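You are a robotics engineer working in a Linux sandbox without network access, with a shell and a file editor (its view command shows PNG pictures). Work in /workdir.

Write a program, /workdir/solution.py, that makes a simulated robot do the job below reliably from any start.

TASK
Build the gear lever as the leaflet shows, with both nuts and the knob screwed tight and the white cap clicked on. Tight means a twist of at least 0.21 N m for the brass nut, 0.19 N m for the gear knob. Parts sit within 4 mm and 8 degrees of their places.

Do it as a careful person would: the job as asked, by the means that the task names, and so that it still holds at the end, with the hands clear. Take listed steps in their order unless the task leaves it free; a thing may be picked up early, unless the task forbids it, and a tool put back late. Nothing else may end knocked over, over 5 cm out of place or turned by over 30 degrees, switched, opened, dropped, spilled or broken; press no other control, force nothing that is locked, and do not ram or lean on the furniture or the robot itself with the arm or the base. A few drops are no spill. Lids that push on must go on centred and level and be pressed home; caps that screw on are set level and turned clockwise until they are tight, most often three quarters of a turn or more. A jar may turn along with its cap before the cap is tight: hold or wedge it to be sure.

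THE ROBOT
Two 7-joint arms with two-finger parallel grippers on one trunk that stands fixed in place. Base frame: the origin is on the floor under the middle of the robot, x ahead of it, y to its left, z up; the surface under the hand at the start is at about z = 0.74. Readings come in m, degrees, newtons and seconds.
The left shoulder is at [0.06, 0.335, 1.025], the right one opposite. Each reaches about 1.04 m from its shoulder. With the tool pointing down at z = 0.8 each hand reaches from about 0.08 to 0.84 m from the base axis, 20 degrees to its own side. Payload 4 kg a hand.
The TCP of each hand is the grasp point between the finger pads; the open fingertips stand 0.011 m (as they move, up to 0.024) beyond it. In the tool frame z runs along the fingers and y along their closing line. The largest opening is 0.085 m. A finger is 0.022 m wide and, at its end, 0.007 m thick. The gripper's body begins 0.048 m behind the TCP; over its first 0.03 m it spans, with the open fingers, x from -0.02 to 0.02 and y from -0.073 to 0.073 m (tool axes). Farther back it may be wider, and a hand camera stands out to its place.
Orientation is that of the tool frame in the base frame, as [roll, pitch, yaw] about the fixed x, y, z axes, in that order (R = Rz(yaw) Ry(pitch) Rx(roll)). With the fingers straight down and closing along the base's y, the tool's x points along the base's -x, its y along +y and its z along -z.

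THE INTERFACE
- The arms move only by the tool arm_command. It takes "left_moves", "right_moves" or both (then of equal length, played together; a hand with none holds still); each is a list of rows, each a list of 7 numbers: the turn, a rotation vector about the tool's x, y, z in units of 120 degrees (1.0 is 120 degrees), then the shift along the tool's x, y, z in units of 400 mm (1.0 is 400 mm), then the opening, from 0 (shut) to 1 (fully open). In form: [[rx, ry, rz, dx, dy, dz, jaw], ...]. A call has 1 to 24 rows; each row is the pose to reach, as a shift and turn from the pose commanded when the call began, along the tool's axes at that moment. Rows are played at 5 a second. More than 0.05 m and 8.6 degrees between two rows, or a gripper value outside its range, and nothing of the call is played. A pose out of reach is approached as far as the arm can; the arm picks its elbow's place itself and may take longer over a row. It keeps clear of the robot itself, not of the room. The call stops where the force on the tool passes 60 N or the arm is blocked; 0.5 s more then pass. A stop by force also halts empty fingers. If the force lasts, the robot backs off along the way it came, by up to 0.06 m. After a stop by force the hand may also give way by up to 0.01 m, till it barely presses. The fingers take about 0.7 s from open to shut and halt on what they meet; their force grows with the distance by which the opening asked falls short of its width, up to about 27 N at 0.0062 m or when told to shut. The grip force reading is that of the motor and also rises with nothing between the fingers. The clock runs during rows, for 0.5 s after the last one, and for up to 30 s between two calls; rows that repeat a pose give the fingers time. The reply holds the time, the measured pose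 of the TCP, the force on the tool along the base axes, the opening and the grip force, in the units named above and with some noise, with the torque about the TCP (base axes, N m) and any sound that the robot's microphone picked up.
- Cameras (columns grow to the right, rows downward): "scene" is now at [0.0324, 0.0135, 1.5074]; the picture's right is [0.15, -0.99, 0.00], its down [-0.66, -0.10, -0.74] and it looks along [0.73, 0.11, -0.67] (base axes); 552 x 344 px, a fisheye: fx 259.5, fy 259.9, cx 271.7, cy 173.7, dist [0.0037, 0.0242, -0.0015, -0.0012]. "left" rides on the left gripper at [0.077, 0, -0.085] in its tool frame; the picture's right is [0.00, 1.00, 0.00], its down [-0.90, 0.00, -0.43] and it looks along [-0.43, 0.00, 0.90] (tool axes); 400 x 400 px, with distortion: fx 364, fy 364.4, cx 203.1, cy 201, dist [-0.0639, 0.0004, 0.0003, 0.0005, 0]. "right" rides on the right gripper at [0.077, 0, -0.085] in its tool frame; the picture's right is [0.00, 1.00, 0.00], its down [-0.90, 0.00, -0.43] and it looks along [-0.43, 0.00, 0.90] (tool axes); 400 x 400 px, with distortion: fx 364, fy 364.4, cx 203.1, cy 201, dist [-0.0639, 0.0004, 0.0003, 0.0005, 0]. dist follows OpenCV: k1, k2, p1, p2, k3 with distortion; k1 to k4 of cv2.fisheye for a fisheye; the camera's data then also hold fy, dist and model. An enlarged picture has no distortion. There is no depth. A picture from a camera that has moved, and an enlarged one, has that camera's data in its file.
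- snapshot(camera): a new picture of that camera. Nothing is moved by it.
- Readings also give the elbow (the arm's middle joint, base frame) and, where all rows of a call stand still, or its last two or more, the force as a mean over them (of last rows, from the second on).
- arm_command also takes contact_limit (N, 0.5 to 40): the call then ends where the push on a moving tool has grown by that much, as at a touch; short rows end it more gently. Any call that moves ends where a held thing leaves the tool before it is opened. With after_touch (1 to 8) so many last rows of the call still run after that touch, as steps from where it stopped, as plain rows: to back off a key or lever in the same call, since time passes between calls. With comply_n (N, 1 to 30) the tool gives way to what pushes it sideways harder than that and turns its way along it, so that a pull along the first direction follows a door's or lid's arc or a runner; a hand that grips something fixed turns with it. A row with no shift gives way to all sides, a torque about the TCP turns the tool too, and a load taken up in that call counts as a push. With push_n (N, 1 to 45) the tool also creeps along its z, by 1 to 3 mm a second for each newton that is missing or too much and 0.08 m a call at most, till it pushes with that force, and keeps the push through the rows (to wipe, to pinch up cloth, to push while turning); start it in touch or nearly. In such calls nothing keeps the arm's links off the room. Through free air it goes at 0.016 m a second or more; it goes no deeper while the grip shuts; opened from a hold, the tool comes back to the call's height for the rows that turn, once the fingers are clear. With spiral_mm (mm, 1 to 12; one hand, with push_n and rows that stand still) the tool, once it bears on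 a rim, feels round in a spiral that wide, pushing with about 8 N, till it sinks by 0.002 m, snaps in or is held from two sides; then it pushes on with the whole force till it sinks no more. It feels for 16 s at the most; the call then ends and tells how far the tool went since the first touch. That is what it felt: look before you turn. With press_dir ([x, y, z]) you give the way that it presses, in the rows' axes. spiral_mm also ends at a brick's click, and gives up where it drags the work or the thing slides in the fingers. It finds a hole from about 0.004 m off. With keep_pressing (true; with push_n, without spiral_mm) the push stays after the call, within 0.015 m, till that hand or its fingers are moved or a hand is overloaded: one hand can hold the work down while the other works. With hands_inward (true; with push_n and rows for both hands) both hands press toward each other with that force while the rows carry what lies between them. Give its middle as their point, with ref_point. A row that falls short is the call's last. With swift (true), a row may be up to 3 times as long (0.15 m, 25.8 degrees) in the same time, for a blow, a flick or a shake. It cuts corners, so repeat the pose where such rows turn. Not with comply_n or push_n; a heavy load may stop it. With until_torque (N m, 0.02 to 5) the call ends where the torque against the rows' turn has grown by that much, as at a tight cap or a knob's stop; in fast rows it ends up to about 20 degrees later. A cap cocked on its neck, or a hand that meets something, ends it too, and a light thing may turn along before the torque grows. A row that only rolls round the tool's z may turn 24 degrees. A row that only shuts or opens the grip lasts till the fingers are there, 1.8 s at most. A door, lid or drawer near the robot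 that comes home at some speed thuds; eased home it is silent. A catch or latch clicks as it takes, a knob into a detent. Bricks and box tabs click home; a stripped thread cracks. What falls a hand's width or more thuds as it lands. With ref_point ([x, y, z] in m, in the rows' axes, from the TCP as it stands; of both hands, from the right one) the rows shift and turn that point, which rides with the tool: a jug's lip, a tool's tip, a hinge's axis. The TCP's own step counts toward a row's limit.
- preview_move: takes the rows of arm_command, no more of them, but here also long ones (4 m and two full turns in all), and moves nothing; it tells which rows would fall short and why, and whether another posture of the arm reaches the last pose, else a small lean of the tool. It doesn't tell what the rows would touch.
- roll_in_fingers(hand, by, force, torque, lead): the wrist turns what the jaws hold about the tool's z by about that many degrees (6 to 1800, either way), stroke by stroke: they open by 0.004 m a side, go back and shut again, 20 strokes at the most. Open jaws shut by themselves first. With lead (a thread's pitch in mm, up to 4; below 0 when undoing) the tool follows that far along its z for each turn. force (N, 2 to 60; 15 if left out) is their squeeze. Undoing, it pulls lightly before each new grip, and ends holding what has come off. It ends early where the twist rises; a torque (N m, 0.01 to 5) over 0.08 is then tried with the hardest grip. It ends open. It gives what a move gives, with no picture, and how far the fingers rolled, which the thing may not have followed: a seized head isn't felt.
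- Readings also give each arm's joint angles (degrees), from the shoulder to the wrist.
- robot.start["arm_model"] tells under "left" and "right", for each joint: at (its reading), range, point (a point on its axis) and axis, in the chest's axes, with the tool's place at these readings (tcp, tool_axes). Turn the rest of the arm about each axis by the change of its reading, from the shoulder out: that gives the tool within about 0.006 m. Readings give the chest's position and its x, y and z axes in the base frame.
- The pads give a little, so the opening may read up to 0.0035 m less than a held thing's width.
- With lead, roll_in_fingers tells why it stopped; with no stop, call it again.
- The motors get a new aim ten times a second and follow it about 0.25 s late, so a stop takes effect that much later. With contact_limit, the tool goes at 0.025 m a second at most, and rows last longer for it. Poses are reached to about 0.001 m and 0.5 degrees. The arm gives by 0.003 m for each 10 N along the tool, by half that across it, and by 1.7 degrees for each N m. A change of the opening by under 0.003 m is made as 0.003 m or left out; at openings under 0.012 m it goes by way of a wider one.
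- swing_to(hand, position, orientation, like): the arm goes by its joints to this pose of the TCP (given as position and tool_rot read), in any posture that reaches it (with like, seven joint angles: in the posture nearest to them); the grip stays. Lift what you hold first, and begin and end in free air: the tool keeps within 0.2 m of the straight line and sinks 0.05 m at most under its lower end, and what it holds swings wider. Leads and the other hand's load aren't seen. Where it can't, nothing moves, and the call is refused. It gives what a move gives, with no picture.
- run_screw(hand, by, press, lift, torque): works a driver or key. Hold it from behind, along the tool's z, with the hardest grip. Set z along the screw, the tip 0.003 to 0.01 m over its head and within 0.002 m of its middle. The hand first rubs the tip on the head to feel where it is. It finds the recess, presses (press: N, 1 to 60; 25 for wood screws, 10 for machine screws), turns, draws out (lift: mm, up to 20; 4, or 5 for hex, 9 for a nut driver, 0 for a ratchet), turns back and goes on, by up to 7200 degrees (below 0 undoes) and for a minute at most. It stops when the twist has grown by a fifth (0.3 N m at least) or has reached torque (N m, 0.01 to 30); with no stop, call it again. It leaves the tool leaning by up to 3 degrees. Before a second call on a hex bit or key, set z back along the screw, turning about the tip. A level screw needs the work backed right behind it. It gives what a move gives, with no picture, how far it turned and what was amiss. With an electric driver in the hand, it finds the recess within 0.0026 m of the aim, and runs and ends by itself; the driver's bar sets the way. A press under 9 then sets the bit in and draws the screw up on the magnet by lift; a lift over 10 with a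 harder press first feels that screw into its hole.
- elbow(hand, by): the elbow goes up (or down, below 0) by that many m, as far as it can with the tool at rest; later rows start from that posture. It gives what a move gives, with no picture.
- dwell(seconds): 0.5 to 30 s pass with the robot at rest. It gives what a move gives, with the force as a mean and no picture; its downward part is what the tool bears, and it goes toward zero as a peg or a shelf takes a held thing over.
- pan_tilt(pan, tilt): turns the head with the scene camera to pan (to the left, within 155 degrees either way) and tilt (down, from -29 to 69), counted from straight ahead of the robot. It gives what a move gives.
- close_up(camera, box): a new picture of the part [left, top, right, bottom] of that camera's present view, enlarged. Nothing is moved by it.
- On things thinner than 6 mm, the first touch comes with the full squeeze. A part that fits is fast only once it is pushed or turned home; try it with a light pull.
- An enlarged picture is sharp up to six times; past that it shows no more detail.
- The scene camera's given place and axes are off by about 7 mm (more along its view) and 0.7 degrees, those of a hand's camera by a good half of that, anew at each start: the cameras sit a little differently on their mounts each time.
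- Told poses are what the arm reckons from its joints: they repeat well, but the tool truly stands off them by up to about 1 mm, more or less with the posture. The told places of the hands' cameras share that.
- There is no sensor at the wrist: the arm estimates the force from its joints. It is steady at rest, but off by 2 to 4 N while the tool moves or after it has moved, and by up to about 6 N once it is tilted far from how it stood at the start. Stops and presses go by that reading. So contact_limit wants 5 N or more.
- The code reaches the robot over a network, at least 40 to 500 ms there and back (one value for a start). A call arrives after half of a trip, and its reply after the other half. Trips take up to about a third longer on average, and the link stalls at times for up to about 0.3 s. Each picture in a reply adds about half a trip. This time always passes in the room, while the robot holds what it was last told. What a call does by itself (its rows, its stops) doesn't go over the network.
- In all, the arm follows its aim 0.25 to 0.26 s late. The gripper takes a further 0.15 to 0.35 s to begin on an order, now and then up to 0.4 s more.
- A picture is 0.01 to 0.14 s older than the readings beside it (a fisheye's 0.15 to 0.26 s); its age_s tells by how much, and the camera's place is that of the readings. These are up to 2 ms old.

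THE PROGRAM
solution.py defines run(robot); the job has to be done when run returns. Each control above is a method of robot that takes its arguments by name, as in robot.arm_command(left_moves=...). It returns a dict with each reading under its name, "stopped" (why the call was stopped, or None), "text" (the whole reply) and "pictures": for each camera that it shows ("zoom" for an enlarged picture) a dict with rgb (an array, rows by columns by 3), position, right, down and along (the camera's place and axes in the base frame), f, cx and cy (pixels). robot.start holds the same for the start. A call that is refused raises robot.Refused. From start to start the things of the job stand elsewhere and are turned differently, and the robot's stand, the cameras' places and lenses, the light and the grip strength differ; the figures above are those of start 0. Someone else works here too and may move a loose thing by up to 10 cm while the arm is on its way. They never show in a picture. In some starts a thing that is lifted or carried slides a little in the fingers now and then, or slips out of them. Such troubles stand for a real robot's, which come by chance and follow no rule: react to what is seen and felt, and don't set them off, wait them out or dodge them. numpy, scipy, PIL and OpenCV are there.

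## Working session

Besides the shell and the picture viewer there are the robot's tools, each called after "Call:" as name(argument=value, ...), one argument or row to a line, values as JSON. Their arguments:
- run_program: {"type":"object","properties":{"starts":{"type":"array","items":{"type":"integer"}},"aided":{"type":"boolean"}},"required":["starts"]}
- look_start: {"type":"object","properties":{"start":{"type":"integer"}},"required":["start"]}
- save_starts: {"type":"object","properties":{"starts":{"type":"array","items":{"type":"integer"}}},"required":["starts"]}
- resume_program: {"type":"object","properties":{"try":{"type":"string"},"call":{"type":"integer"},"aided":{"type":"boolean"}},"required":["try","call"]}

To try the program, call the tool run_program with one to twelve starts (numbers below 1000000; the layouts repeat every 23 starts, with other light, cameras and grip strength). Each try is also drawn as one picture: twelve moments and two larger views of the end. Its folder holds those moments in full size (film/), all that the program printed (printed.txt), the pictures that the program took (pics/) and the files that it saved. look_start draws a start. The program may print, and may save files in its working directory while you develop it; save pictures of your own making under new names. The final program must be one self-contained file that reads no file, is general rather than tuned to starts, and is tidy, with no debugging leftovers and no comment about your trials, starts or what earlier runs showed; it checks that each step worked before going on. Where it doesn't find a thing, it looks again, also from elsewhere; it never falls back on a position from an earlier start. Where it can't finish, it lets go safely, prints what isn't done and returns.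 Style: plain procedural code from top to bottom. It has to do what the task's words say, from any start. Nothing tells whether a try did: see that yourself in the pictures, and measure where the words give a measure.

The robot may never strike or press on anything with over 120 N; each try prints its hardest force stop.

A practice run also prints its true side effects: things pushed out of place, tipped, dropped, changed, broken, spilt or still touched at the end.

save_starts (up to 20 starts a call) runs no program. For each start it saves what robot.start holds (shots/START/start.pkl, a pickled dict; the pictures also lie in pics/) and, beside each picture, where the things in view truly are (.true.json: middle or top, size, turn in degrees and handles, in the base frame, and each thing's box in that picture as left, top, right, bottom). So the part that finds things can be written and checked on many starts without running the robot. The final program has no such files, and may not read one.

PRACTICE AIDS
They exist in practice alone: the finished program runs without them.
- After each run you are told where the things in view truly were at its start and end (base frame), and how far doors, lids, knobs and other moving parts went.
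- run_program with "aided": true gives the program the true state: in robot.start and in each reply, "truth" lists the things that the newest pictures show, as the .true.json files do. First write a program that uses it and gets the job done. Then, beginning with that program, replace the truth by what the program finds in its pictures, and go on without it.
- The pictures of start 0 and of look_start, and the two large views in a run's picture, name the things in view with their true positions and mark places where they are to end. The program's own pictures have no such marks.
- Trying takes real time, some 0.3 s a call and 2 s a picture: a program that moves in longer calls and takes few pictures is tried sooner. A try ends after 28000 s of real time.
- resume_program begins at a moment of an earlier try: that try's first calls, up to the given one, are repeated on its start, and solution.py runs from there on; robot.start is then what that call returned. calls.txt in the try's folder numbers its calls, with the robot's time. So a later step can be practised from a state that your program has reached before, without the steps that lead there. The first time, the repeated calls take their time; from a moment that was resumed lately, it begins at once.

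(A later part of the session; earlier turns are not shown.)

```bash
cd /workdir; ls; wc -l src/*; cat dev.cfg; cat z_dev.py 2>/dev/null || cat src/z_dev.py
```

```text
__pycache__
bak
build.py
dbg.py
dev.cfg
dev.py
ds.py
dv.py
geo.py
main.py
mont.py
mot.py
pics
rect.py
runs
scenes.pkl
shapefit.py
shapes.py
shots
show.py
solution.py
src
start0
state.pkl
state2.pkl
survey.pkl
survey0.pkl
survey1.pkl
survey10.pkl
survey11.pkl
survey2.pkl
survey3.pkl
survey4.pkl
survey5.pkl
survey6.pkl
survey7.pkl
survey8.pkl
survey9.pkl
tr.py
viz.py
    85 src/a_base.py
   202 src/b_shapes.py
   126 src/c_vision.py
   287 src/d_search.py
   152 src/e_room.py
   179 src/f_arm.py
   144 src/g_look.py
   282 src/h_grip.py
   372 src/i_job.py
    31 src/z_collect.py
   109 src/z_dev.py
    33 src/z_exp.py
  2002 total
{}


import pickle,time,sys,os,inspect,traceback
cv2.setNumThreads(1)
NAMES={'lever housing':'housing','gear lever':'lever','cream ball seat':'cream seat','blue ball seat':'blue seat','rubber cushion':'cushion','cover plate':'plate','cover spacer':'spacer','lever boot':'boot','reverse collar':'collar','collar spring':'spring','brass nut':'nut','gear knob':'knob','gate cap':'cap'}
DV={'calls':0,'truth':[],'pic':0,'log':None,'cpu':time.process_time()}
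def log(*a):
    if DV['log'] is None: DV['log']=open('log.txt','a')
    print('%4d %4.0f'%(DV['calls'],S['now']['time_s']),*a,file=DV['log'],flush=True)
_print=print
def print(*a,**k):
    _print(*a,**k)
    if 'file' not in k: log('PRINT',*a)
def mm(v,d=1): return '['+' '.join('%.*f'%(d,x) for x in np.ravel(v)*1000)+']'
def true_of(name,point):
    c=[t for t in DV['truth'] if NAMES.get(t['name'])==name]
    return min(c,key=lambda t:np.linalg.norm(np.array(t['centre'])-point)) if c else None
def vs_truth(name,pose,frame=np.eye(4)):
    c=centre(name,pose); t=true_of(name,c)
    return 'err%s tilt %.1f/%s'%(mm((c-t['centre'])@frame[:3,:3]),lean(pose[:3,2]),t['tilt']) if t else 'tilt %.1f'%lean(pose[:3,2])
def bare(vs): return [{k:v[k] for k in ('hand','rgb','f','centre','told','grippers','distance')} for v in vs]
def wrap(name,after=None,before=None):
    f=globals()[name]
    def g(*a,**k):
        if before: before(*a,**k)
        r=f(*a,**k)
        if after: after(r,*a,**k)
        return r
    globals()[name]=g
def spied(r,control,**a):
    DV['calls']+=1
    if 'truth' in r and r.get('pictures'): DV['truth']=r['truth']
    heard=[l for l in r['text'].split('\n') if any(w in l.lower() for w in ('sound','heard','click','thud','crack','spiral','felt','sank'))]
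    if r.get('stopped') or heard or control in('elbow','swing_to') or 'push_n' in a:
        hand='left' if 'left_moves' in a else 'right' if 'right_moves' in a else a.get('hand') or a.get('camera')
        log('   ',control,hand,{k:v for k,v in a.items() if k in('push_n','spiral_mm','contact_limit')},(r.get('stopped') or '')[:200],heard,mm(tool(hand)[:3,3]),r.get(hand+'_contact_force'))
wrap('call',spied)
def fitted(r,solids,pose,views,*a,**k):
    who=inspect.stack()[2].function
    if who=='<genexpr>': who=inspect.stack()[3].function
    if who not in('measure_grip','take','find_housing','aim','shows','in_place','sight_tang') or (solids[0] is SHAPES['lever'][1]): return
    if who=='measure_grip' and inspect.stack()[2].frame.f_locals.get('i',0)>1 and r[1]<inspect.stack()[2].frame.f_locals['score']+0.03: return
    if not views: return log('  no views',who)
    name=next((n for n in SHAPES if SHAPES[n][0] is solids[0]),'?'); frame=tool(views[0]['hand']); top=UP*0.152 if who=='aim' and name=='lever' else middle_of(name)*(name!='housing')
    extra=vs_truth(name,r[0],frame) if name!='housing' else ''
    if name=='housing':
        t=true_of(name,r[0][:3,3]); extra='err%s yaw %.1f/%s'%(mm(r[0][:2,3]-t['centre'][:2]),heading(r[0]),t['yaw']) if t else ''
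    DV['pic']+=1
    log('  fit%d'%DV['pic'],who,name,'%.2f'%r[1],'moved',mm((carried(r[0],top)-carried(pose,top))@frame[:3,:3]),(turn_vector(r[0]@inverse(pose))@frame[:3,:3]).round(1),extra)
    os.makedirs('fits',exist_ok=True)
    pickle.dump(dict(who=who,name=name,pose=pose,found=r,views=[dict(v,rgb=cv2.imencode('.png',v['rgb'])[1]) for v in bare(views)],tool=frame,mount=S['mount'],gains=S['gains'],built={tuple(k):v for k,v in S['built'].items()},housing=S['fixtures']['housing'],truth=DV['truth']),open('fits/%03d.pkl'%DV['pic'],'wb'))
wrap('fit',fitted)
def refound(r,part,views):
    DV['pic']+=1; os.makedirs('fits',exist_ok=True)
    log('  fit%d'%DV['pic'],'refind',part[0],'%.2f'%r[0],len(views),'views at',mm(centre(part[0],r[1]),0),'moved',mm(centre(part[0],r[1])-centre(*part),0),vs_truth(part[0],r[1]))
    pickle.dump(dict(who='refind',name=part[0],pose=part[1],found=r[::-1],views=[dict(v,rgb=cv2.imencode('.png',v['rgb'])[1]) for v in bare(views)],mount=S['mount'],gains=S['gains'],fixtures=S['fixtures'],built={tuple(k):v for k,v in S['built'].items()},truth=DV['truth']),open('fits/%03d.pkl'%DV['pic'],'wb'))
wrap('refind',refound)
def stocked(r,views,wanted):
    log('stock',list(S['fixtures']),[(n,mm(centre(n,p),0)) for n,p in S['parts']],'missing',[n for n in set(wanted) if wanted.count(n)>[m for m,_ in S['parts']].count(n)],'cpu %.0f'%time.process_time())
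    pickle.dump(dict(views=[dict(v,rgb=cv2.imencode('.png',v['rgb'])[1]) for v in bare(views)],wanted=wanted,mount=S['mount'],gains=S['gains'],fixtures=S['fixtures'],parts=S['parts'],built={tuple(k):v for k,v in S['built'].items()}),open('stock%d.pkl'%DV['calls'],'wb'))
wrap('take_stock',stocked)
wrap('calibrate',lambda r,h:log('calibrated',h,mm(S['mount'][h]),mm(S['fixtures']['housing'][:2,3])))
wrap('take',lambda r,h,n,p,g,c,w:log('  took',n,'w %.1f'%(width(h)*1000),S['now'][h+'_gripper_force'],S['now'][h+'_contact_force']),lambda h,n,p,g,c,w:log(' take',h,n,'slant %.0f lean %.0f tip %.1f clearance %.0f'%(slant_of(g),lean(-(p@g)[:3,2]),carried(g,UP*fingertip(BANDS[n][2]))[2]*1000,c*1000)))
wrap('feel',lambda r,h,g,*a:log('  feel short %.1f'%(r*1000),'dz %.1f'%((tool(h)-g)[2,3]*1000)))
def tanged(r,h):
    p=inverse(S['fixtures']['housing'])@r; t=true_of('lever',r[:3,3]); th=true_of('housing',r[:3,3])
    log('  tang at',mm(p[:3,3]),'spin %.1f'%heading(p),'axis',(p[:2,2]*57.3).round(1),'true spin',(t['yaw']-th['yaw']) if t and th else '')
wrap('sight_tang',tanged)
wrap('seating',lambda r,h,s:log(' seating',h,'%.1f'%r[0]))
for n in('set_down','hand_over','tighten','click','search','peck'): wrap(n,None,lambda *a,n=n:log(' '+n))
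wrap('lower',lambda r,h,s,g:log('  lowered',r,'foot',mm(carried(inverse(S['fixtures']['housing']),(tool(h)@S['held'][h][1])[:3,3])-[s.x,0,s.put_on]),S['now'][h+'_contact_force']))
def jawed(h,o):
    if inspect.stack()[2].function=='tighten': DV['tw']=S['now'][h+'_torque'][2],width(h)
def jawed2(r,h,o):
    if inspect.stack()[2].function=='tighten': DV.setdefault('tws',[]).append('%.2f'%(DV['tw'][0]-S['now'][h+'_torque'][2]))
wrap('jaws',jawed2,jawed)
def twists(*a):
    if DV.get('tws'): log('  twists',' '.join(DV.pop('tws')),'w',DV['tw'][1])
wrap('note_built',None,twists)
_arrive=arrive
def arrive(hand,poses):
    j=joints(hand)
    try: _arrive(hand,poses)
    except RuntimeError as e:
        m=inverse(poses[-1])@tool(hand); log('  ARRIVE',str(e)[:60],[f.function for f in inspect.stack()[1:6] if f.function!='g'],'miss',mm(m[:3,3],0),turn_vector(m).round(),'from',j,'to',joints(hand),'goal',mm(poses[-1][:3,3],0),poses[-1][:3,2].round(2),postures(hand,poses[-1:])); raise
wrap('go_to_work',lambda r,s,c,o:log('  work',r[0],'sweep',r[1],'lean %.0f'%lean(-r[2][:3,2]),joints(r[0])))
KEEP=('fixtures','parts','held','gains','opening','mount')
def dump(action,step=None):
    if step is None: return
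    log('STEP',STEPS.index(step),step.name,'cpu %.0f'%time.process_time())
    pickle.dump({k:S[k] for k in KEEP}|{'built':{STEPS.index(k):v for k,v in S['built'].items()},'step':STEPS.index(step),'calls':DV['calls']},open('state%d.pkl'%STEPS.index(step),'wb'))
    if STEPS.index(step)>DV['cfg'].get('last',99): raise KeyboardInterrupt
wrap('persist',None,dump)
_run=run
def run(robot):
    try:
        cfg=DV['cfg']=eval(open('/workdir/dev.cfg').read())
        if robot.start['time_s']>1:
            import glob
            f=min(glob.glob(cfg['resume']),key=lambda f:f.split('_start')[1].split('/')[0]!=os.getcwd().split('_start')[1])
            begin(robot); D=pickle.load(open(f,'rb')); S.update({k:D[k] for k in KEEP}); DV['calls']=D['calls']
            for i,z in D['built'].items(): note_built(STEPS[i],z)
            for step in STEPS[D['step']:]: persist(build_in,step)
            clear_hands()
        else: _run(robot)
    except KeyboardInterrupt: pass
    except Exception: log(traceback.format_exc()); _print(traceback.format_exc()[-300:])
    import resource
    log('END cpu %.0f'%time.process_time(),'MB',resource.getrusage(0).ru_maxrss//1000)
```

```bash
cd /workdir; cat src/i_job.py
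```

```text
# ---------------------------------------------------------------- knowing where things are

def get_bearings():
    """Finds the housing with each hand and calibrates its camera on it; then finds all other things."""
    views = []
    for hand in SIDE:
        own = survey(hand, 0.06 * (S['troubles'] % 3))
        S['gains'][hand] = colour_gains(own)
        find_fixtures(['housing'], own)
        if 'housing' not in S['fixtures']:
            raise RuntimeError('the housing is not to be seen')
        calibrate(hand)
        views += own
    take_stock(views, [step.name for step in STEPS])


def take_stock(views, wanted):
    """Finds the large things that are not known yet, and the wanted parts."""
    find_fixtures(['housing', 'board', 'board', 'tray', 'leaflet', 'shirts'], views)
    for name, pose in S['fixtures'].items():
        explain(views, name, pose, 0.0015 if 'board' in name else 0.004)
    S['parts'] = find_parts(wanted, free_spots((0.26, -0.7), (0.95, 0.65)), views)


def search(nearer, spare=()):
    """Looks over the whole table anew. spare: parts of which more candidates are wanted than there are."""
    views = [view for hand in SIDE for view in survey(hand, nearer)]
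    before = S['fixtures']
    S['fixtures'] = {name: pose for name, pose in before.items() if fit(SHAPES[name][:1], pose, views, (2, 2, 0.1, 0.01, 0.01, 1))[1] > 0.3}
    wanted = [step.name for step in STEPS if step not in S['built']]
    for name, _ in S['held'].values():
        wanted.remove(name)
    take_stock(views, wanted + list(spare))
    S['fixtures'] = before | S['fixtures']
    if S['fixtures']['housing'][:3, 0] @ before['housing'][:3, 0] < 0:
        S['fixtures']['housing'] = S['fixtures']['housing'] @ turn('z', 180)


def locate(name):
    """A loose part of this kind with its pose from close by. If none is where it was, the table is searched again."""
    for round_, (enough, nearer) in enumerate(((0.33, 0.0), (0.3, 0.2), (0.25, 0.06), (0.2, None))):
        for part in [part for part in S['parts'] if part[0] == name]:
            score, pose = close_look(part)
            S['parts'] = [other for other in S['parts'] if other is not part]
            if score > enough:
                S['parts'].insert(0, (name, pose))
                return S['parts'][0]
        if nearer is not None:
            search(nearer, [name] * (round_ + 1))
    raise LookupError(f'the {name} is nowhere to be found')


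def note_built(step, foot):
    """Counts a part with the housing from now on, at this height; with None, no longer."""
    S['built'] = {other: z for other, z in (S['built'] | {step: foot}).items() if z is not None}
    SHAPES['housing'] = SHAPES['bare housing'] + [solid | {'at': solid['at'] + [other.x, 0, z]} for other, z in S['built'].items() for solid in SHAPES[other.name]]


def surroundings(step, foot):
    """The solids of the housing and of the other parts in it, in the frame of a step's part."""
    solids = [(solid, 0.0, 0.0) for solid in SHAPES['bare housing']]
    solids += [(solid, other.x, z) for other, z in S['built'].items() if other != step for solid in SHAPES[other.name]]
    return [solid | {'at': solid['at'] + [x - step.x, 0, z - foot]} for solid, x, z in solids]


def find_housing(hand):
    """Measures the housing's pose with the camera of the hand that is to work on it."""
    pose = S['fixtures']['housing']
    view = look(hand, carried(pose, UP * 0.05), 0.2)
    pose, score = fit(SHAPES['housing'], pose, [view], (5, 5, 0.01, 0.01, 0.01, 3), 4.0)
    if score < 0.3:
        search(0.0)
        raise RuntimeError('the housing was not where it had been')
    S['fixtures']['housing'] = pose


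def aim(hand, step):
    """The pose for a part just put on, in line with the top of its guide; the lever has some play."""
    find_housing(hand)
    place = place_of(step, step.put_on)
    if step.x or step.name == 'plate' or step.clear < 0.1:
        return place
    guide = next(other for other in STEPS if other.name == ('knob' if step.name == 'cap' else 'lever'))
    pose, top = place_of(guide, guide.seated), 2 * middle_of(guide.name)
    view = look(hand, carried(pose, top - UP * 0.01), 0.06)
    pose, _ = fit(body(guide.name), pose, [view], (0.01, 0.01, 0.01, 2, 2, 0.01), 2.5, pivot=UP * (0.045 - guide.seated), others=surroundings(guide, guide.seated))
    return placed(place, np.r_[carried(pose, top)[:2], place[2, 3]])


def shows(step, foot, views):
    """Whether these views show a part at this height in its place."""
    place, others = place_of(step, foot), surroundings(step, foot)
    pose, score = fit(body(step.name), place, views, (2, 2, 2, 2, 2, 1), 2.0, pivot=middle_of(step.name), others=others)
    return score > 0.36 and np.linalg.norm(centre(step.name, pose) - centre(step.name, place)) < 0.004


def in_place(step, foot):
    """Whether a part sits at this height in its place, to a look from several sides."""
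    target = centre(step.name, place_of(step, foot))
    hand = nearer_hand(target)
    sights = [sight_from(toward_shoulder(hand, target) + side, slant) for slant in (50, 30) for side in (-50, 0, 50, -90, 90)]
    S['opening'][hand] = FULL_OPENING
    views = look_round(hand, target, 0.19, open_first(sights, target[None] + UP * 0.03), 3)
    pose, score = fit(SHAPES['housing'], S['fixtures']['housing'], views, (5, 5, 0.01, 0.01, 0.01, 3), 4.0)
    if score > 0.3:
        S['fixtures']['housing'] = pose
    return shows(step, foot, views)


def check(hand, step, foot):
    """Makes sure by sight that a part sits in its place."""
    note_built(step, foot)
    if not shows(step, foot, part_views(hand, step.name, place_of(step, foot))) and not in_place(step, foot):
        note_built(step, None)
        S['astray'] = True
        raise RuntimeError(f'the {step.name} does not show in its place')


# ---------------------------------------------------------------- putting parts in

def seating(hand, step):
    """The cost of putting a held part in as it is gripped, and the best turn for that round its axis."""
    grip, heights = inverse(S['held'][hand][1]), relief()
    costs = turn_costs(hand, step, step.put_on, grip, SWEEPS.get(step.name, 0), (padded(heights, 1), padded(heights, 8)))
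    costs += np.abs(postures(hand, place_of(step, step.clear) @ TURNS @ grip)[1][:, 6] - joints(hand)[6]) / 200 + 100 * (slant_of(grip) > 40)
    if step.name == 'plate':
        costs[np.arange(len(TURNS)) % 12 > 0] = np.inf
    return costs.min(), TURNS[costs.argmin()]


def downward(hand):
    """Straight down in the tool's axes."""
    return (-tool(hand)[2, :3]).tolist()


def round_axis(pose, axis_point, degrees):
    """A pose turned clockwise round the vertical through a point."""
    return shift(axis_point) @ turn('z', -degrees) @ shift(-axis_point) @ pose


def turn_held(hand, degrees, **options):
    """Turns a held part clockwise round its own axis."""
    start = tool(hand)
    foot = (start @ S['held'][hand][1])[:3, 3]
    return play(hand, [round_axis(start, foot, degrees * (i + 1) / np.ceil(degrees / 8)) for i in range(int(np.ceil(degrees / 8)))], **options)


def sight_tang(hand):
    """The held lever's pose, spin included, as the other hand's camera sees it against the housing."""
    housing, pose = S['fixtures']['housing'], tool(hand) @ S['held'][hand][1]
    target, helper = pose[:3, 3] + UP * 0.005, OTHER[hand]
    across = heading(housing) + 90 + 180 * (abs((heading(housing) - toward_shoulder(helper, target) + 270) % 360 - 180) > 90)
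    sides = sorted((-55, 0, 55, -110, 110), key=lambda side: abs((across + side - toward_shoulder(helper, target) + 180) % 360 - 180))
    views = look_round(helper, target, 0.11, [sight_from(across + side, slant) for slant in (58, 45) for side in sides], 2)
    seen, _ = fit(SHAPES['housing'], housing, views, (5, 5, 5, 0.1, 0.1, 0.3), 3.0, pivot=UP * 0.045)
    pose, _ = fit(body('lever'), seen @ inverse(housing) @ pose, views, (3, 3, 4, 1, 1, 0.01), 3.0, pivot=UP * 0.04)
    fits = [fit(SHAPES['lever'][1:], pose @ turn('z', spin), views, (0.5, 0.5, 1, 0.1, 0.1, 10), 0.8, others=body('lever')) for spin in range(0, 180, 15)]
    pose, score = fit(SHAPES['lever'], max(fits, key=lambda found: found[1])[0], views, (1, 1, 1, 0.5, 0.5, 3), 0.5, pivot=UP * 0.04, finest=0.2)
    if score < 0.3:
        raise RuntimeError('the tang does not show over its slot')
    return housing @ inverse(seen) @ pose


def line_up(hand, step):
    """Turns and shifts the held lever till its tang stands over the slot; gives the tool's pose for having it seated."""
    for _ in range(4):
        pose = sight_tang(hand)
        S['held'][hand] = 'lever', inverse(tool(hand)) @ pose
        spin = (heading(pose) - heading(S['fixtures']['housing']) + 12) % 180 - 12
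        goal = shift(place_of(step, step.seated)[:3, 3] - pose[:3, 3]) @ round_axis(tool(hand), pose[:3, 3], spin)
        above = placed(goal, np.r_[goal[:2, 3], tool(hand)[2, 3]])
        if spin > 12:
            turn_held(hand, spin)
        settle(hand, above)
        if abs(spin) < 12:
            return goal
    raise RuntimeError('the tang does not come into line with its slot')


def peck(hand, goal):
    """Tries the lever's tang at spots and spins close by, lifting it in between so that it stays straight in the fingers."""
    start, foot = tool(hand), (tool(hand) @ S['held'][hand][1])[:3, 3]
    for aside, spin in ((0.4, 0), (-0.4, 0), (0, 3), (0, -3), (0.8, 0), (-0.8, 0), (0.4, 3), (-0.4, -3), (0.4, -3), (-0.4, 3), (1.2, 0), (-1.2, 0)):
        over = shift(S['fixtures']['housing'][:3, 1] * aside / 1000 + UP * 0.005) @ round_axis(start, foot, spin)
        rise(hand, over[2, 3] - tool(hand)[2, 3])
        settle(hand, over)
        if feel(hand, shift(0, 0, goal[2, 3] - over[2, 3]) @ over) < 0.008:
            break


def lower(hand, step, goal):
    """Lowers a held part till the tool is as low as the goal; where it catches, it is felt into its opening."""
    for attempt in range(3):
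        short = feel(hand, shift(0, 0, goal[2, 3] - tool(hand)[2, 3]) @ tool(hand))
        if short < 0.0035 or not holds(hand, step.name):
            return True
        if step.name == 'lever' and attempt == 0:
            peck(hand, goal)
        elif step.name != 'lever' and attempt < 2:
            command(hand, [row(hand)] * 2, push_n=10, spiral_mm=4, press_dir=downward(hand))
    return False


def put_in(hand, step, spin):
    """Carries a held part over its place, lines it up, lowers it, lets go and looks at it."""
    name, heights = step.name, relief()
    station = lookout(place_of(step, step.clear) @ spin @ inverse(S['held'][hand][1]))
    station = shift(0, 0, max(0.0, intrusion(padded(heights, 10), [station], hand_points(hand))[0])) @ station
    travel(hand, within_reach(hand, station))
    measure_grip(hand)
    goal = aim(hand, step) @ spin @ inverse(S['held'][hand][1])
    above = shift(0, 0, step.clear - step.put_on) @ goal
    glide(hand, within_reach(hand, placed(above, np.r_[above[:2, 3], max(tool(hand)[2, 3], above[2, 3])])), 0.02)
    settle(hand, above)
    if name == 'lever':
        goal = line_up(hand, step)
    lowest = np.clip(intrusion(padded(relief(), 3), [goal], open_points(name, 0.005))[0], -0.001, step.slide)
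    if not lower(hand, step, shift(0, 0, lowest) @ goal):
        rise(hand, above[2, 3] - tool(hand)[2, 3])
        raise RuntimeError(f'the {name} does not go in')
    if name in ('nut', 'knob'):
        turn_held(hand, SWEEPS[name])
    let_go(hand)
    rise(hand, max(0.03, above[2, 3] - tool(hand)[2, 3] + 0.015))
    check(hand, step, step.put_on)


def fit_part(step):
    """Fetches a step's part, grips it anew or passes it on till a hand can put it in, and puts it in."""
    if S.pop('astray', False) and in_place(step, step.put_on):
        return note_built(step, step.put_on)
    for _ in range(8):
        if not S['held']:
            pick_up(locate(step.name), step)
        hand, = S['held']
        if measure_grip(hand) < 0.2:
            set_down(hand, tool(hand) @ S['held'][hand][1])
            continue
        cost, spin = seating(hand, step)
        other_way = detour(step.name, inverse(S['held'][hand][1]))
        if cost < min(other_way + 6, 100):
            return put_in(hand, step, spin)
        if other_way < HAND_OVER:
            set_down(hand)
        else:
            hand_over(hand, step)
    raise RuntimeError(f'no grip on the {step.name} serves to put it in')


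# ---------------------------------------------------------------- screwing and pressing

def go_to_work(step, choices, opening):
    """Brings the handier hand down to a part in its place. choices: (cost, grip, sweep). Gives hand, sweep and tool pose."""
    heights = relief()
    rooms = padded(heights, 3), padded(heights, 8)
    offers = [(cost + turn_cost, hand, spin @ grip, sweep) for cost, grip, sweep in choices for hand in SIDE
              for spin, turn_cost in zip(TURNS, turn_costs(hand, step, step.seated, grip, sweep, rooms))]
    cost, hand, grip, sweep = min(offers, key=lambda offer: offer[0])
    if cost > 100:
        raise RuntimeError(f'no hand reaches the {step.name}')
    S['opening'][hand] = opening
    height = step.put_on + 2 * middle_of(step.name)[2] + 0.012 - carried(grip, UP * fingertip(opening))[2]
    travel(hand, within_reach(hand, shift(0, 0, 0.015) @ place_of(step, height) @ grip))
    find_housing(hand)
    settle(hand, place_of(step, height) @ grip)
    return hand, sweep, place_of(step, step.seated) @ grip


def stroke(hand, start, axis_point, sweep):
    """Rows that turn the tool from a pose clockwise round a vertical axis, or back."""
    if lean(-start[:3, 2]) < 2:
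        return [row(hand, turn('z', sweep * share)) for share in np.linspace(0, 1, abs(sweep) // 24 + 2)[1:]]
    return [row(hand, inverse(start) @ round_axis(start, axis_point, sweep * share)) for share in np.linspace(0, 1, abs(sweep) // 8 + 2)[1:]]


def tighten(step):
    """Screws a part down stroke by stroke till the twist at the strokes' ends says that it is tight."""
    across = BANDS[step.name][2]
    choices = [(cost + 270 / sweep, grip, sweep) for cost, grip in grips(step.name) if slant_of(grip) < 35
               for sweep in (90, 180)[:1 + (slant_of(grip) < 2)]]
    hand, sweep, start = go_to_work(step, choices, across + 0.009)
    if feel(hand, start) > 0.003:
        rise(hand, 0.04)
        raise RuntimeError(f'the fingers do not get round the {step.name}')
    axis_point, twists = place_of(step, 0)[:3, 3], []
    while len(twists) < 3 or np.mean(twists[-3:]) < TIGHT[step.name] or min(twists[-3:]) < 0.5 * TIGHT[step.name]:
        if len(twists) * sweep > 9 * 360:
            break
        rows = [row(hand, opening=SQUEEZE[step.name])] + stroke(hand, start, axis_point, sweep)
        command(hand, rows + rows[-1:])
        gripped, twist = holds(hand, step.name), S['now'][hand + '_torque'][2]
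        jaws(hand, across + 0.009)
        twists.append((twist - S['now'][hand + '_torque'][2]) * gripped)
        command(hand, stroke(hand, round_axis(start, axis_point, sweep), axis_point, -sweep))
        if np.linalg.norm((tool(hand) - start)[:3, 3]) > 0.0012 or np.linalg.norm(turn_vector(inverse(start) @ tool(hand))) > 3:
            settle(hand, start)
    rise(hand, 0.05)
    check(hand, step, step.seated)
    if len(twists) * sweep > 9 * 360:
        raise RuntimeError(f'the {step.name} does not get tight')


def click(step):
    """Presses the cap home with the shut fingertips."""
    top = shift(2 * middle_of(step.name) + UP * 0.006)
    choices = [(0.0, top @ tool_down(0, slant) @ shift(0, 0, -fingertip(0.0)), 0) for slant in (0, -12, 12, -20, 20)]
    hand, _, goal = go_to_work(step, choices, 0.0)
    feel(hand, shift(0, 0, -0.008) @ goal)
    command(hand, [row(hand)] * 8, push_n=32, press_dir=downward(hand))
    rise(hand, 0.05)
    jaws(hand, 0.06)
    check(hand, step, step.seated)


# ---------------------------------------------------------------- the job

def persist(action, *arguments):
    """Does something, and begins it anew where it goes wrong."""
    S['failed'] = []
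    for S['troubles'] in range(8):
        try:
            return action(*arguments)
        except RuntimeError as trouble:
            print(f'Trouble: {trouble}.')
        for hand, (name, _) in list(S['held'].items()):
            jaws(hand, 0.0)
            if not holds(hand, name):
                let_go(hand)
                S['astray'] = True
    raise LookupError('it went wrong again and again')


def build_in(step):
    if step not in S['built']:
        fit_part(step)
    if step.name in TIGHT:
        tighten(step)
    if step.name == 'cap':
        click(step)


def begin(robot):
    S.clear()
    SHAPES.update(make_shapes())
    SHAPES['bare housing'] = SHAPES['housing']
    S.update(robot=robot, now=robot.start, fixtures={}, parts=[], built={}, held={}, gains={},
             opening={hand: FULL_OPENING for hand in SIDE}, mount={hand: np.zeros(6) for hand in SIDE})


def clear_hands():
    for hand in SIDE:
        with suppress(RuntimeError):
            if hand in S['held']:
                set_down(hand, tool(hand) @ S['held'][hand][1])
        with suppress(RuntimeError):
            park(hand)


def run(robot):
    begin(robot)
    steps = list(STEPS)
    try:
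        persist(get_bearings)
        while steps:
            persist(build_in, steps[0])
            steps.pop(0)
        print('The gear lever is built.')
    except LookupError as reason:
        print(f'Given up, as {reason}. Not done: ' + ', '.join(step.name for step in steps) + '.')
    clear_hands()
```

```bash
cd /workdir; cat src/a_base.py src/f_arm.py
```

```text
"""Builds the gear lever of the leaflet with two arms and their hand cameras.

Every thing has a shape model. It is found by matching that shape's contours with picture edges,
gripped where a box model of the gripper has room, measured again in the hand, set in its place by
touch, and then checked by sight. Poses are 4 x 4 matrices in m; shapes are written in mm.
A step that goes wrong raises RuntimeError and is begun anew from a fresh look.
"""
from collections import namedtuple
from contextlib import suppress

import cv2
import numpy as np
from scipy.spatial.transform import Rotation

UP = np.array([0.0, 0.0, 1.0])
TABLE = 0.74
SIDE = {'left': 1.0, 'right': -1.0}
OTHER = {'left': 'right', 'right': 'left'}
FULL_OPENING = 0.085
# A hand's camera in its tool frame.
LENS = np.array([[0, -0.9026, -0.4305, 0.077], [1, 0, 0, 0], [0, -0.4305, 0.9026, -0.085], [0, 0, 0, 1]])

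# What is known so far: the last readings, the cameras' calibration, where things are, what is held.
S = {}
# The solids of every thing. Those of the housing grow by each part that is built in.
SHAPES = {}


# ---------------------------------------------------------------- poses

def unit(v):
    return v / np.maximum(np.linalg.norm(v, axis=-1, keepdims=True), 1e-12)


def shift(x, y=None, z=None):
    T = np.eye(4)
    T[:3, 3] = x if y is None else (x, y, z)
    return T


def turn(axis, degrees=1.0):
    """A turn about 'x', 'y', 'z' or a vector, whose length multiplies the angle."""
    vector = np.eye(3)['xyz'.index(axis)] if isinstance(axis, str) else np.asarray(axis, float)
    T = np.eye(4)
    T[:3, :3] = Rotation.from_rotvec(vector * degrees, degrees=True).as_matrix()
    return T


def turn_vector(T):
    return Rotation.from_matrix(T[:3, :3]).as_rotvec(degrees=True)


def placed(T, position):
    """The same attitude at another position."""
    return shift(position - T[:3, 3]) @ T


def inverse(T):
    return np.linalg.inv(T)


def carried(T, points):
    return points @ T[:3, :3].T + T[:3, 3]


def swing(a, b):
    """The shortest turn from one unit vector to another, as a vector in degrees."""
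    axis = np.cross(a, b)
    if np.linalg.norm(axis) < 1e-9:
        axis = 1e-9 * np.cross(a, [0.6, 0.48, 0.64])
    return unit(axis) * np.degrees(np.arctan2(np.linalg.norm(axis), a @ b))


def lean(axis):
    """Degrees between unit vectors and the vertical."""
    return np.degrees(np.arccos(np.clip(axis[..., 2], -1, 1)))


def heading(T):
    return np.degrees(np.arctan2(T[1, 0], T[0, 0]))


def tool_down(yaw, tilt=0.0):
    """Fingers down with the camera toward the azimuth yaw; a positive tilt lifts the camera."""
    return turn('z', yaw) @ turn('y', -tilt) @ turn('x', 180)


# ---------------------------------------------------------------- moving the arms

def call(control, **arguments):
    """Uses a control of the robot and keeps its readings."""
    try:
        reply = getattr(S['robot'], control)(**arguments)
    except S['robot'].Refused as refusal:
        raise RuntimeError(f'{control} was refused: {refusal}') from None
    if 'left_position' in reply:
        S['now'] = reply
    return reply


def tool(hand):
    T = shift(np.array(S['now'][hand + '_position']))
    T[:3, :3] = Rotation.from_euler('xyz', S['now'][hand + '_tool_rot'], degrees=True).as_matrix()
    return T


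def width(hand):
    return S['now'][hand + '_width']


def joints(hand):
    return np.array(S['now'][hand + '_joint angles'])


def row(hand, step=np.eye(4), opening=None):
    """One row of arm_command; the jaws keep their last order unless a new opening is given."""
    if opening is not None:
        S['opening'][hand] = float(np.clip(opening, 0, FULL_OPENING))
    return [*(turn_vector(step) / 120).tolist(), *(step[:3, 3] / 0.4).tolist(), S['opening'][hand] / FULL_OPENING]


def command(hand, rows, **options):
    """Plays rows for one hand; gives why they were stopped, if they were."""
    return call('arm_command', **{hand + '_moves': rows}, **options)['stopped']


def jaws(hand, opening):
    command(hand, [row(hand, opening=opening)])


def play(hand, poses, **options):
    """Leads the TCP through poses in as many calls as it takes; gives why it was stopped, if it was."""
    start = tool(hand)
    while poses:
        steps = [inverse(start) @ pose for pose in poses[:24]]
        count = next((i for i, step in enumerate(steps) if np.linalg.norm(turn_vector(step)) > 150), len(steps))
        stopped = command(hand, [row(hand, step) for step in steps[:count]], **options)
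        if stopped:
            return stopped
        start, poses = poses[count - 1], poses[count:]
    return None


def roll_between(start, end):
    return heading(inverse(turn(swing(start[:3, 2], end[:3, 2])) @ start) @ end)


def between(start, end, roll, share):
    """A pose part of the way along a straight line; the tool's z swings the short way while the tool rolls about it."""
    attitude = turn(swing(start[:3, 2], end[:3, 2]), share) @ start @ turn('z', roll * share)
    return placed(attitude, (start + share * (end - start))[:3, 3])


def line(start, end, step=0.04, roll=None):
    roll = roll_between(start, end) if roll is None else roll
    bend = np.linalg.norm(swing(start[:3, 2], end[:3, 2]))
    count = int(np.ceil(max(np.linalg.norm((end - start)[:3, 3]) / step, np.hypot(bend, roll) / 7.8, 1)))
    return [between(start, end, roll, (i + 1) / count) for i in range(count)]


def arrive(hand, poses):
    """Plays poses through free air and makes sure that the hand got to the last."""
    stopped = play(hand, poses + poses[-1:])
    if stopped:
        raise RuntimeError(f'the {hand} hand was stopped: {stopped}')
    miss = inverse(poses[-1]) @ tool(hand)
    if np.linalg.norm(miss[:3, 3]) > 0.008 or np.linalg.norm(turn_vector(miss)) > 4:
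        raise RuntimeError(f'the {hand} hand fell short of its aim')


def glide(hand, goal, step=0.03):
    arrive(hand, line(tool(hand), goal, step))


def settle(hand, goal):
    """Glides to a pose and takes out what the arm lags behind it."""
    glide(hand, goal, 0.02)
    for _ in range(3):
        if np.linalg.norm((tool(hand) - goal)[:3, 3]) < 0.0003:
            break
        play(hand, [goal] * 2)


def feel(hand, goal, force=10):
    """Goes slowly toward a pose till the push has grown by force; gives how far it stayed short."""
    stopped = play(hand, line(tool(hand), goal, 0.005), contact_limit=force)
    return np.linalg.norm((tool(hand) - goal)[:3, 3]) if stopped else 0.0


def within_reach(hand, pose):
    """The pose, drawn in level toward the shoulder if the arm is too short for it."""
    reach = pose[:3, 3] - LINKS[2] * pose[:3, 2] - SHOULDER * [1, SIDE[hand], 1]
    excess = np.hypot(*reach[:2]) - np.sqrt(max(0.715 ** 2 - reach[2] ** 2, 0.1))
    return shift(-max(excess, 0) * unit(reach * [1, 1, 0])) @ pose


def ways_to(hand, goal):
    """Some ways to a goal, as lists of poses: straight, or up and over a bend, with the tool as it comes or upright there."""
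    start = tool(hand)
    unwound = SIDE[hand] * (postures(hand, [goal])[1][0, 6] - joints(hand)[6])
    short = roll_between(start, goal)
    ways = []
    for roll in sorted((short - 360, short, short + 360), key=lambda roll: abs(roll - unwound))[:1 + (joints(hand)[5] < 10)]:
        ways.append(line(start, goal, roll=roll))
        for rise in (0, 0.04, 0.08, 0.13, 0.2):
            first, last = (within_reach(hand, shift(0, 0, max(start[2, 3], goal[2, 3]) + rise - pose[2, 3]) @ pose) for pose in (start, goal))
            half = between(first, last, roll, 0.5)
            for bend in (half, placed(turn(swing(half[:3, 2], -UP)) @ half, half[:3, 3]))[:1 + (lean(-half[:3, 2]) > 10)]:
                for back in (-0.1, 0, 0.12, 0.24):
                    middle = within_reach(hand, shift(-back, 0, 0) @ bend)
                    legs = [(a, b, roll / 2 + (roll_between(a, b) - roll / 2 + 180) % 360 - 180) for a, b in ((first, middle), (middle, last))]
                    ways.append(line(start, first) + [pose for a, b, part in legs for pose in line(a, b, roll=part)] + line(last, goal))
    return ways


def route(hand, goal):
    """The way to a goal that is shortest and easiest for the arm while it keeps clear of everything known."""
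    ways, points, heights = ways_to(hand, goal), hand_points(hand), relief(hand=OTHER[hand])
    near, far = padded(heights, 4), padded(heights, 18)
    best = np.inf, None
    for cost, poses in sorted(zip(joint_strain(hand, ways) + [len(way) for way in ways], ways), key=lambda way: way[0]):
        if cost < best[0]:
            dense = np.r_[poses, (np.array([tool(hand)] + poses[:-1]) + poses) / 2]
            cost += 6 * (intrusion(far, dense, points) > 0).sum() + 200 * (intrusion(near, dense, points) > 0).sum()
            best = min(best, (cost, poses), key=lambda way: way[0])
    return best[1]


def raise_elbow(hand):
    """Brings the elbow back up where it has rolled aside."""
    for _ in range(2):
        (degrees,), (below,) = elbow_sag(chain(joints(hand)[None])[1])
        if degrees > 22:
            call('elbow', hand=hand, by=float(below * (1 - (9 / degrees) ** 2)))


def untangle(hand):
    """If the wrist has flipped over, swings the arm to a plain posture over the free table, where that can be done."""
    if joints(hand)[5] < 0:
        goal = shift(0.5, 0.25 * SIDE[hand], 1.04) @ tool_down(0)
        play(hand, route(hand, goal))
        with suppress(RuntimeError):
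            call('swing_to', hand=hand, position=goal[:3, 3].tolist(), orientation=[180.0, 0.0, 0.0], like=postures(hand, [goal])[1][0].tolist())


def reach_for(hand, goal):
    untangle(hand)
    raise_elbow(hand)
    arrive(hand, route(hand, goal))
    raise_elbow(hand)


def park(hand):
    """Takes a hand out to its own side, where the other one cannot meet it."""
    goal = shift(0.42, 0.03 + 0.43 * SIDE[hand], 1.02) @ tool_down(20 * SIDE[hand])
    if np.linalg.norm((tool(hand) - goal)[:3, 3]) > 0.02:
        reach_for(hand, goal)


def travel(hand, goal):
    """Takes a hand to a pose, with the other one out of the way unless that holds something."""
    if OTHER[hand] not in S['held']:
        park(OTHER[hand])
    reach_for(hand, goal)
```

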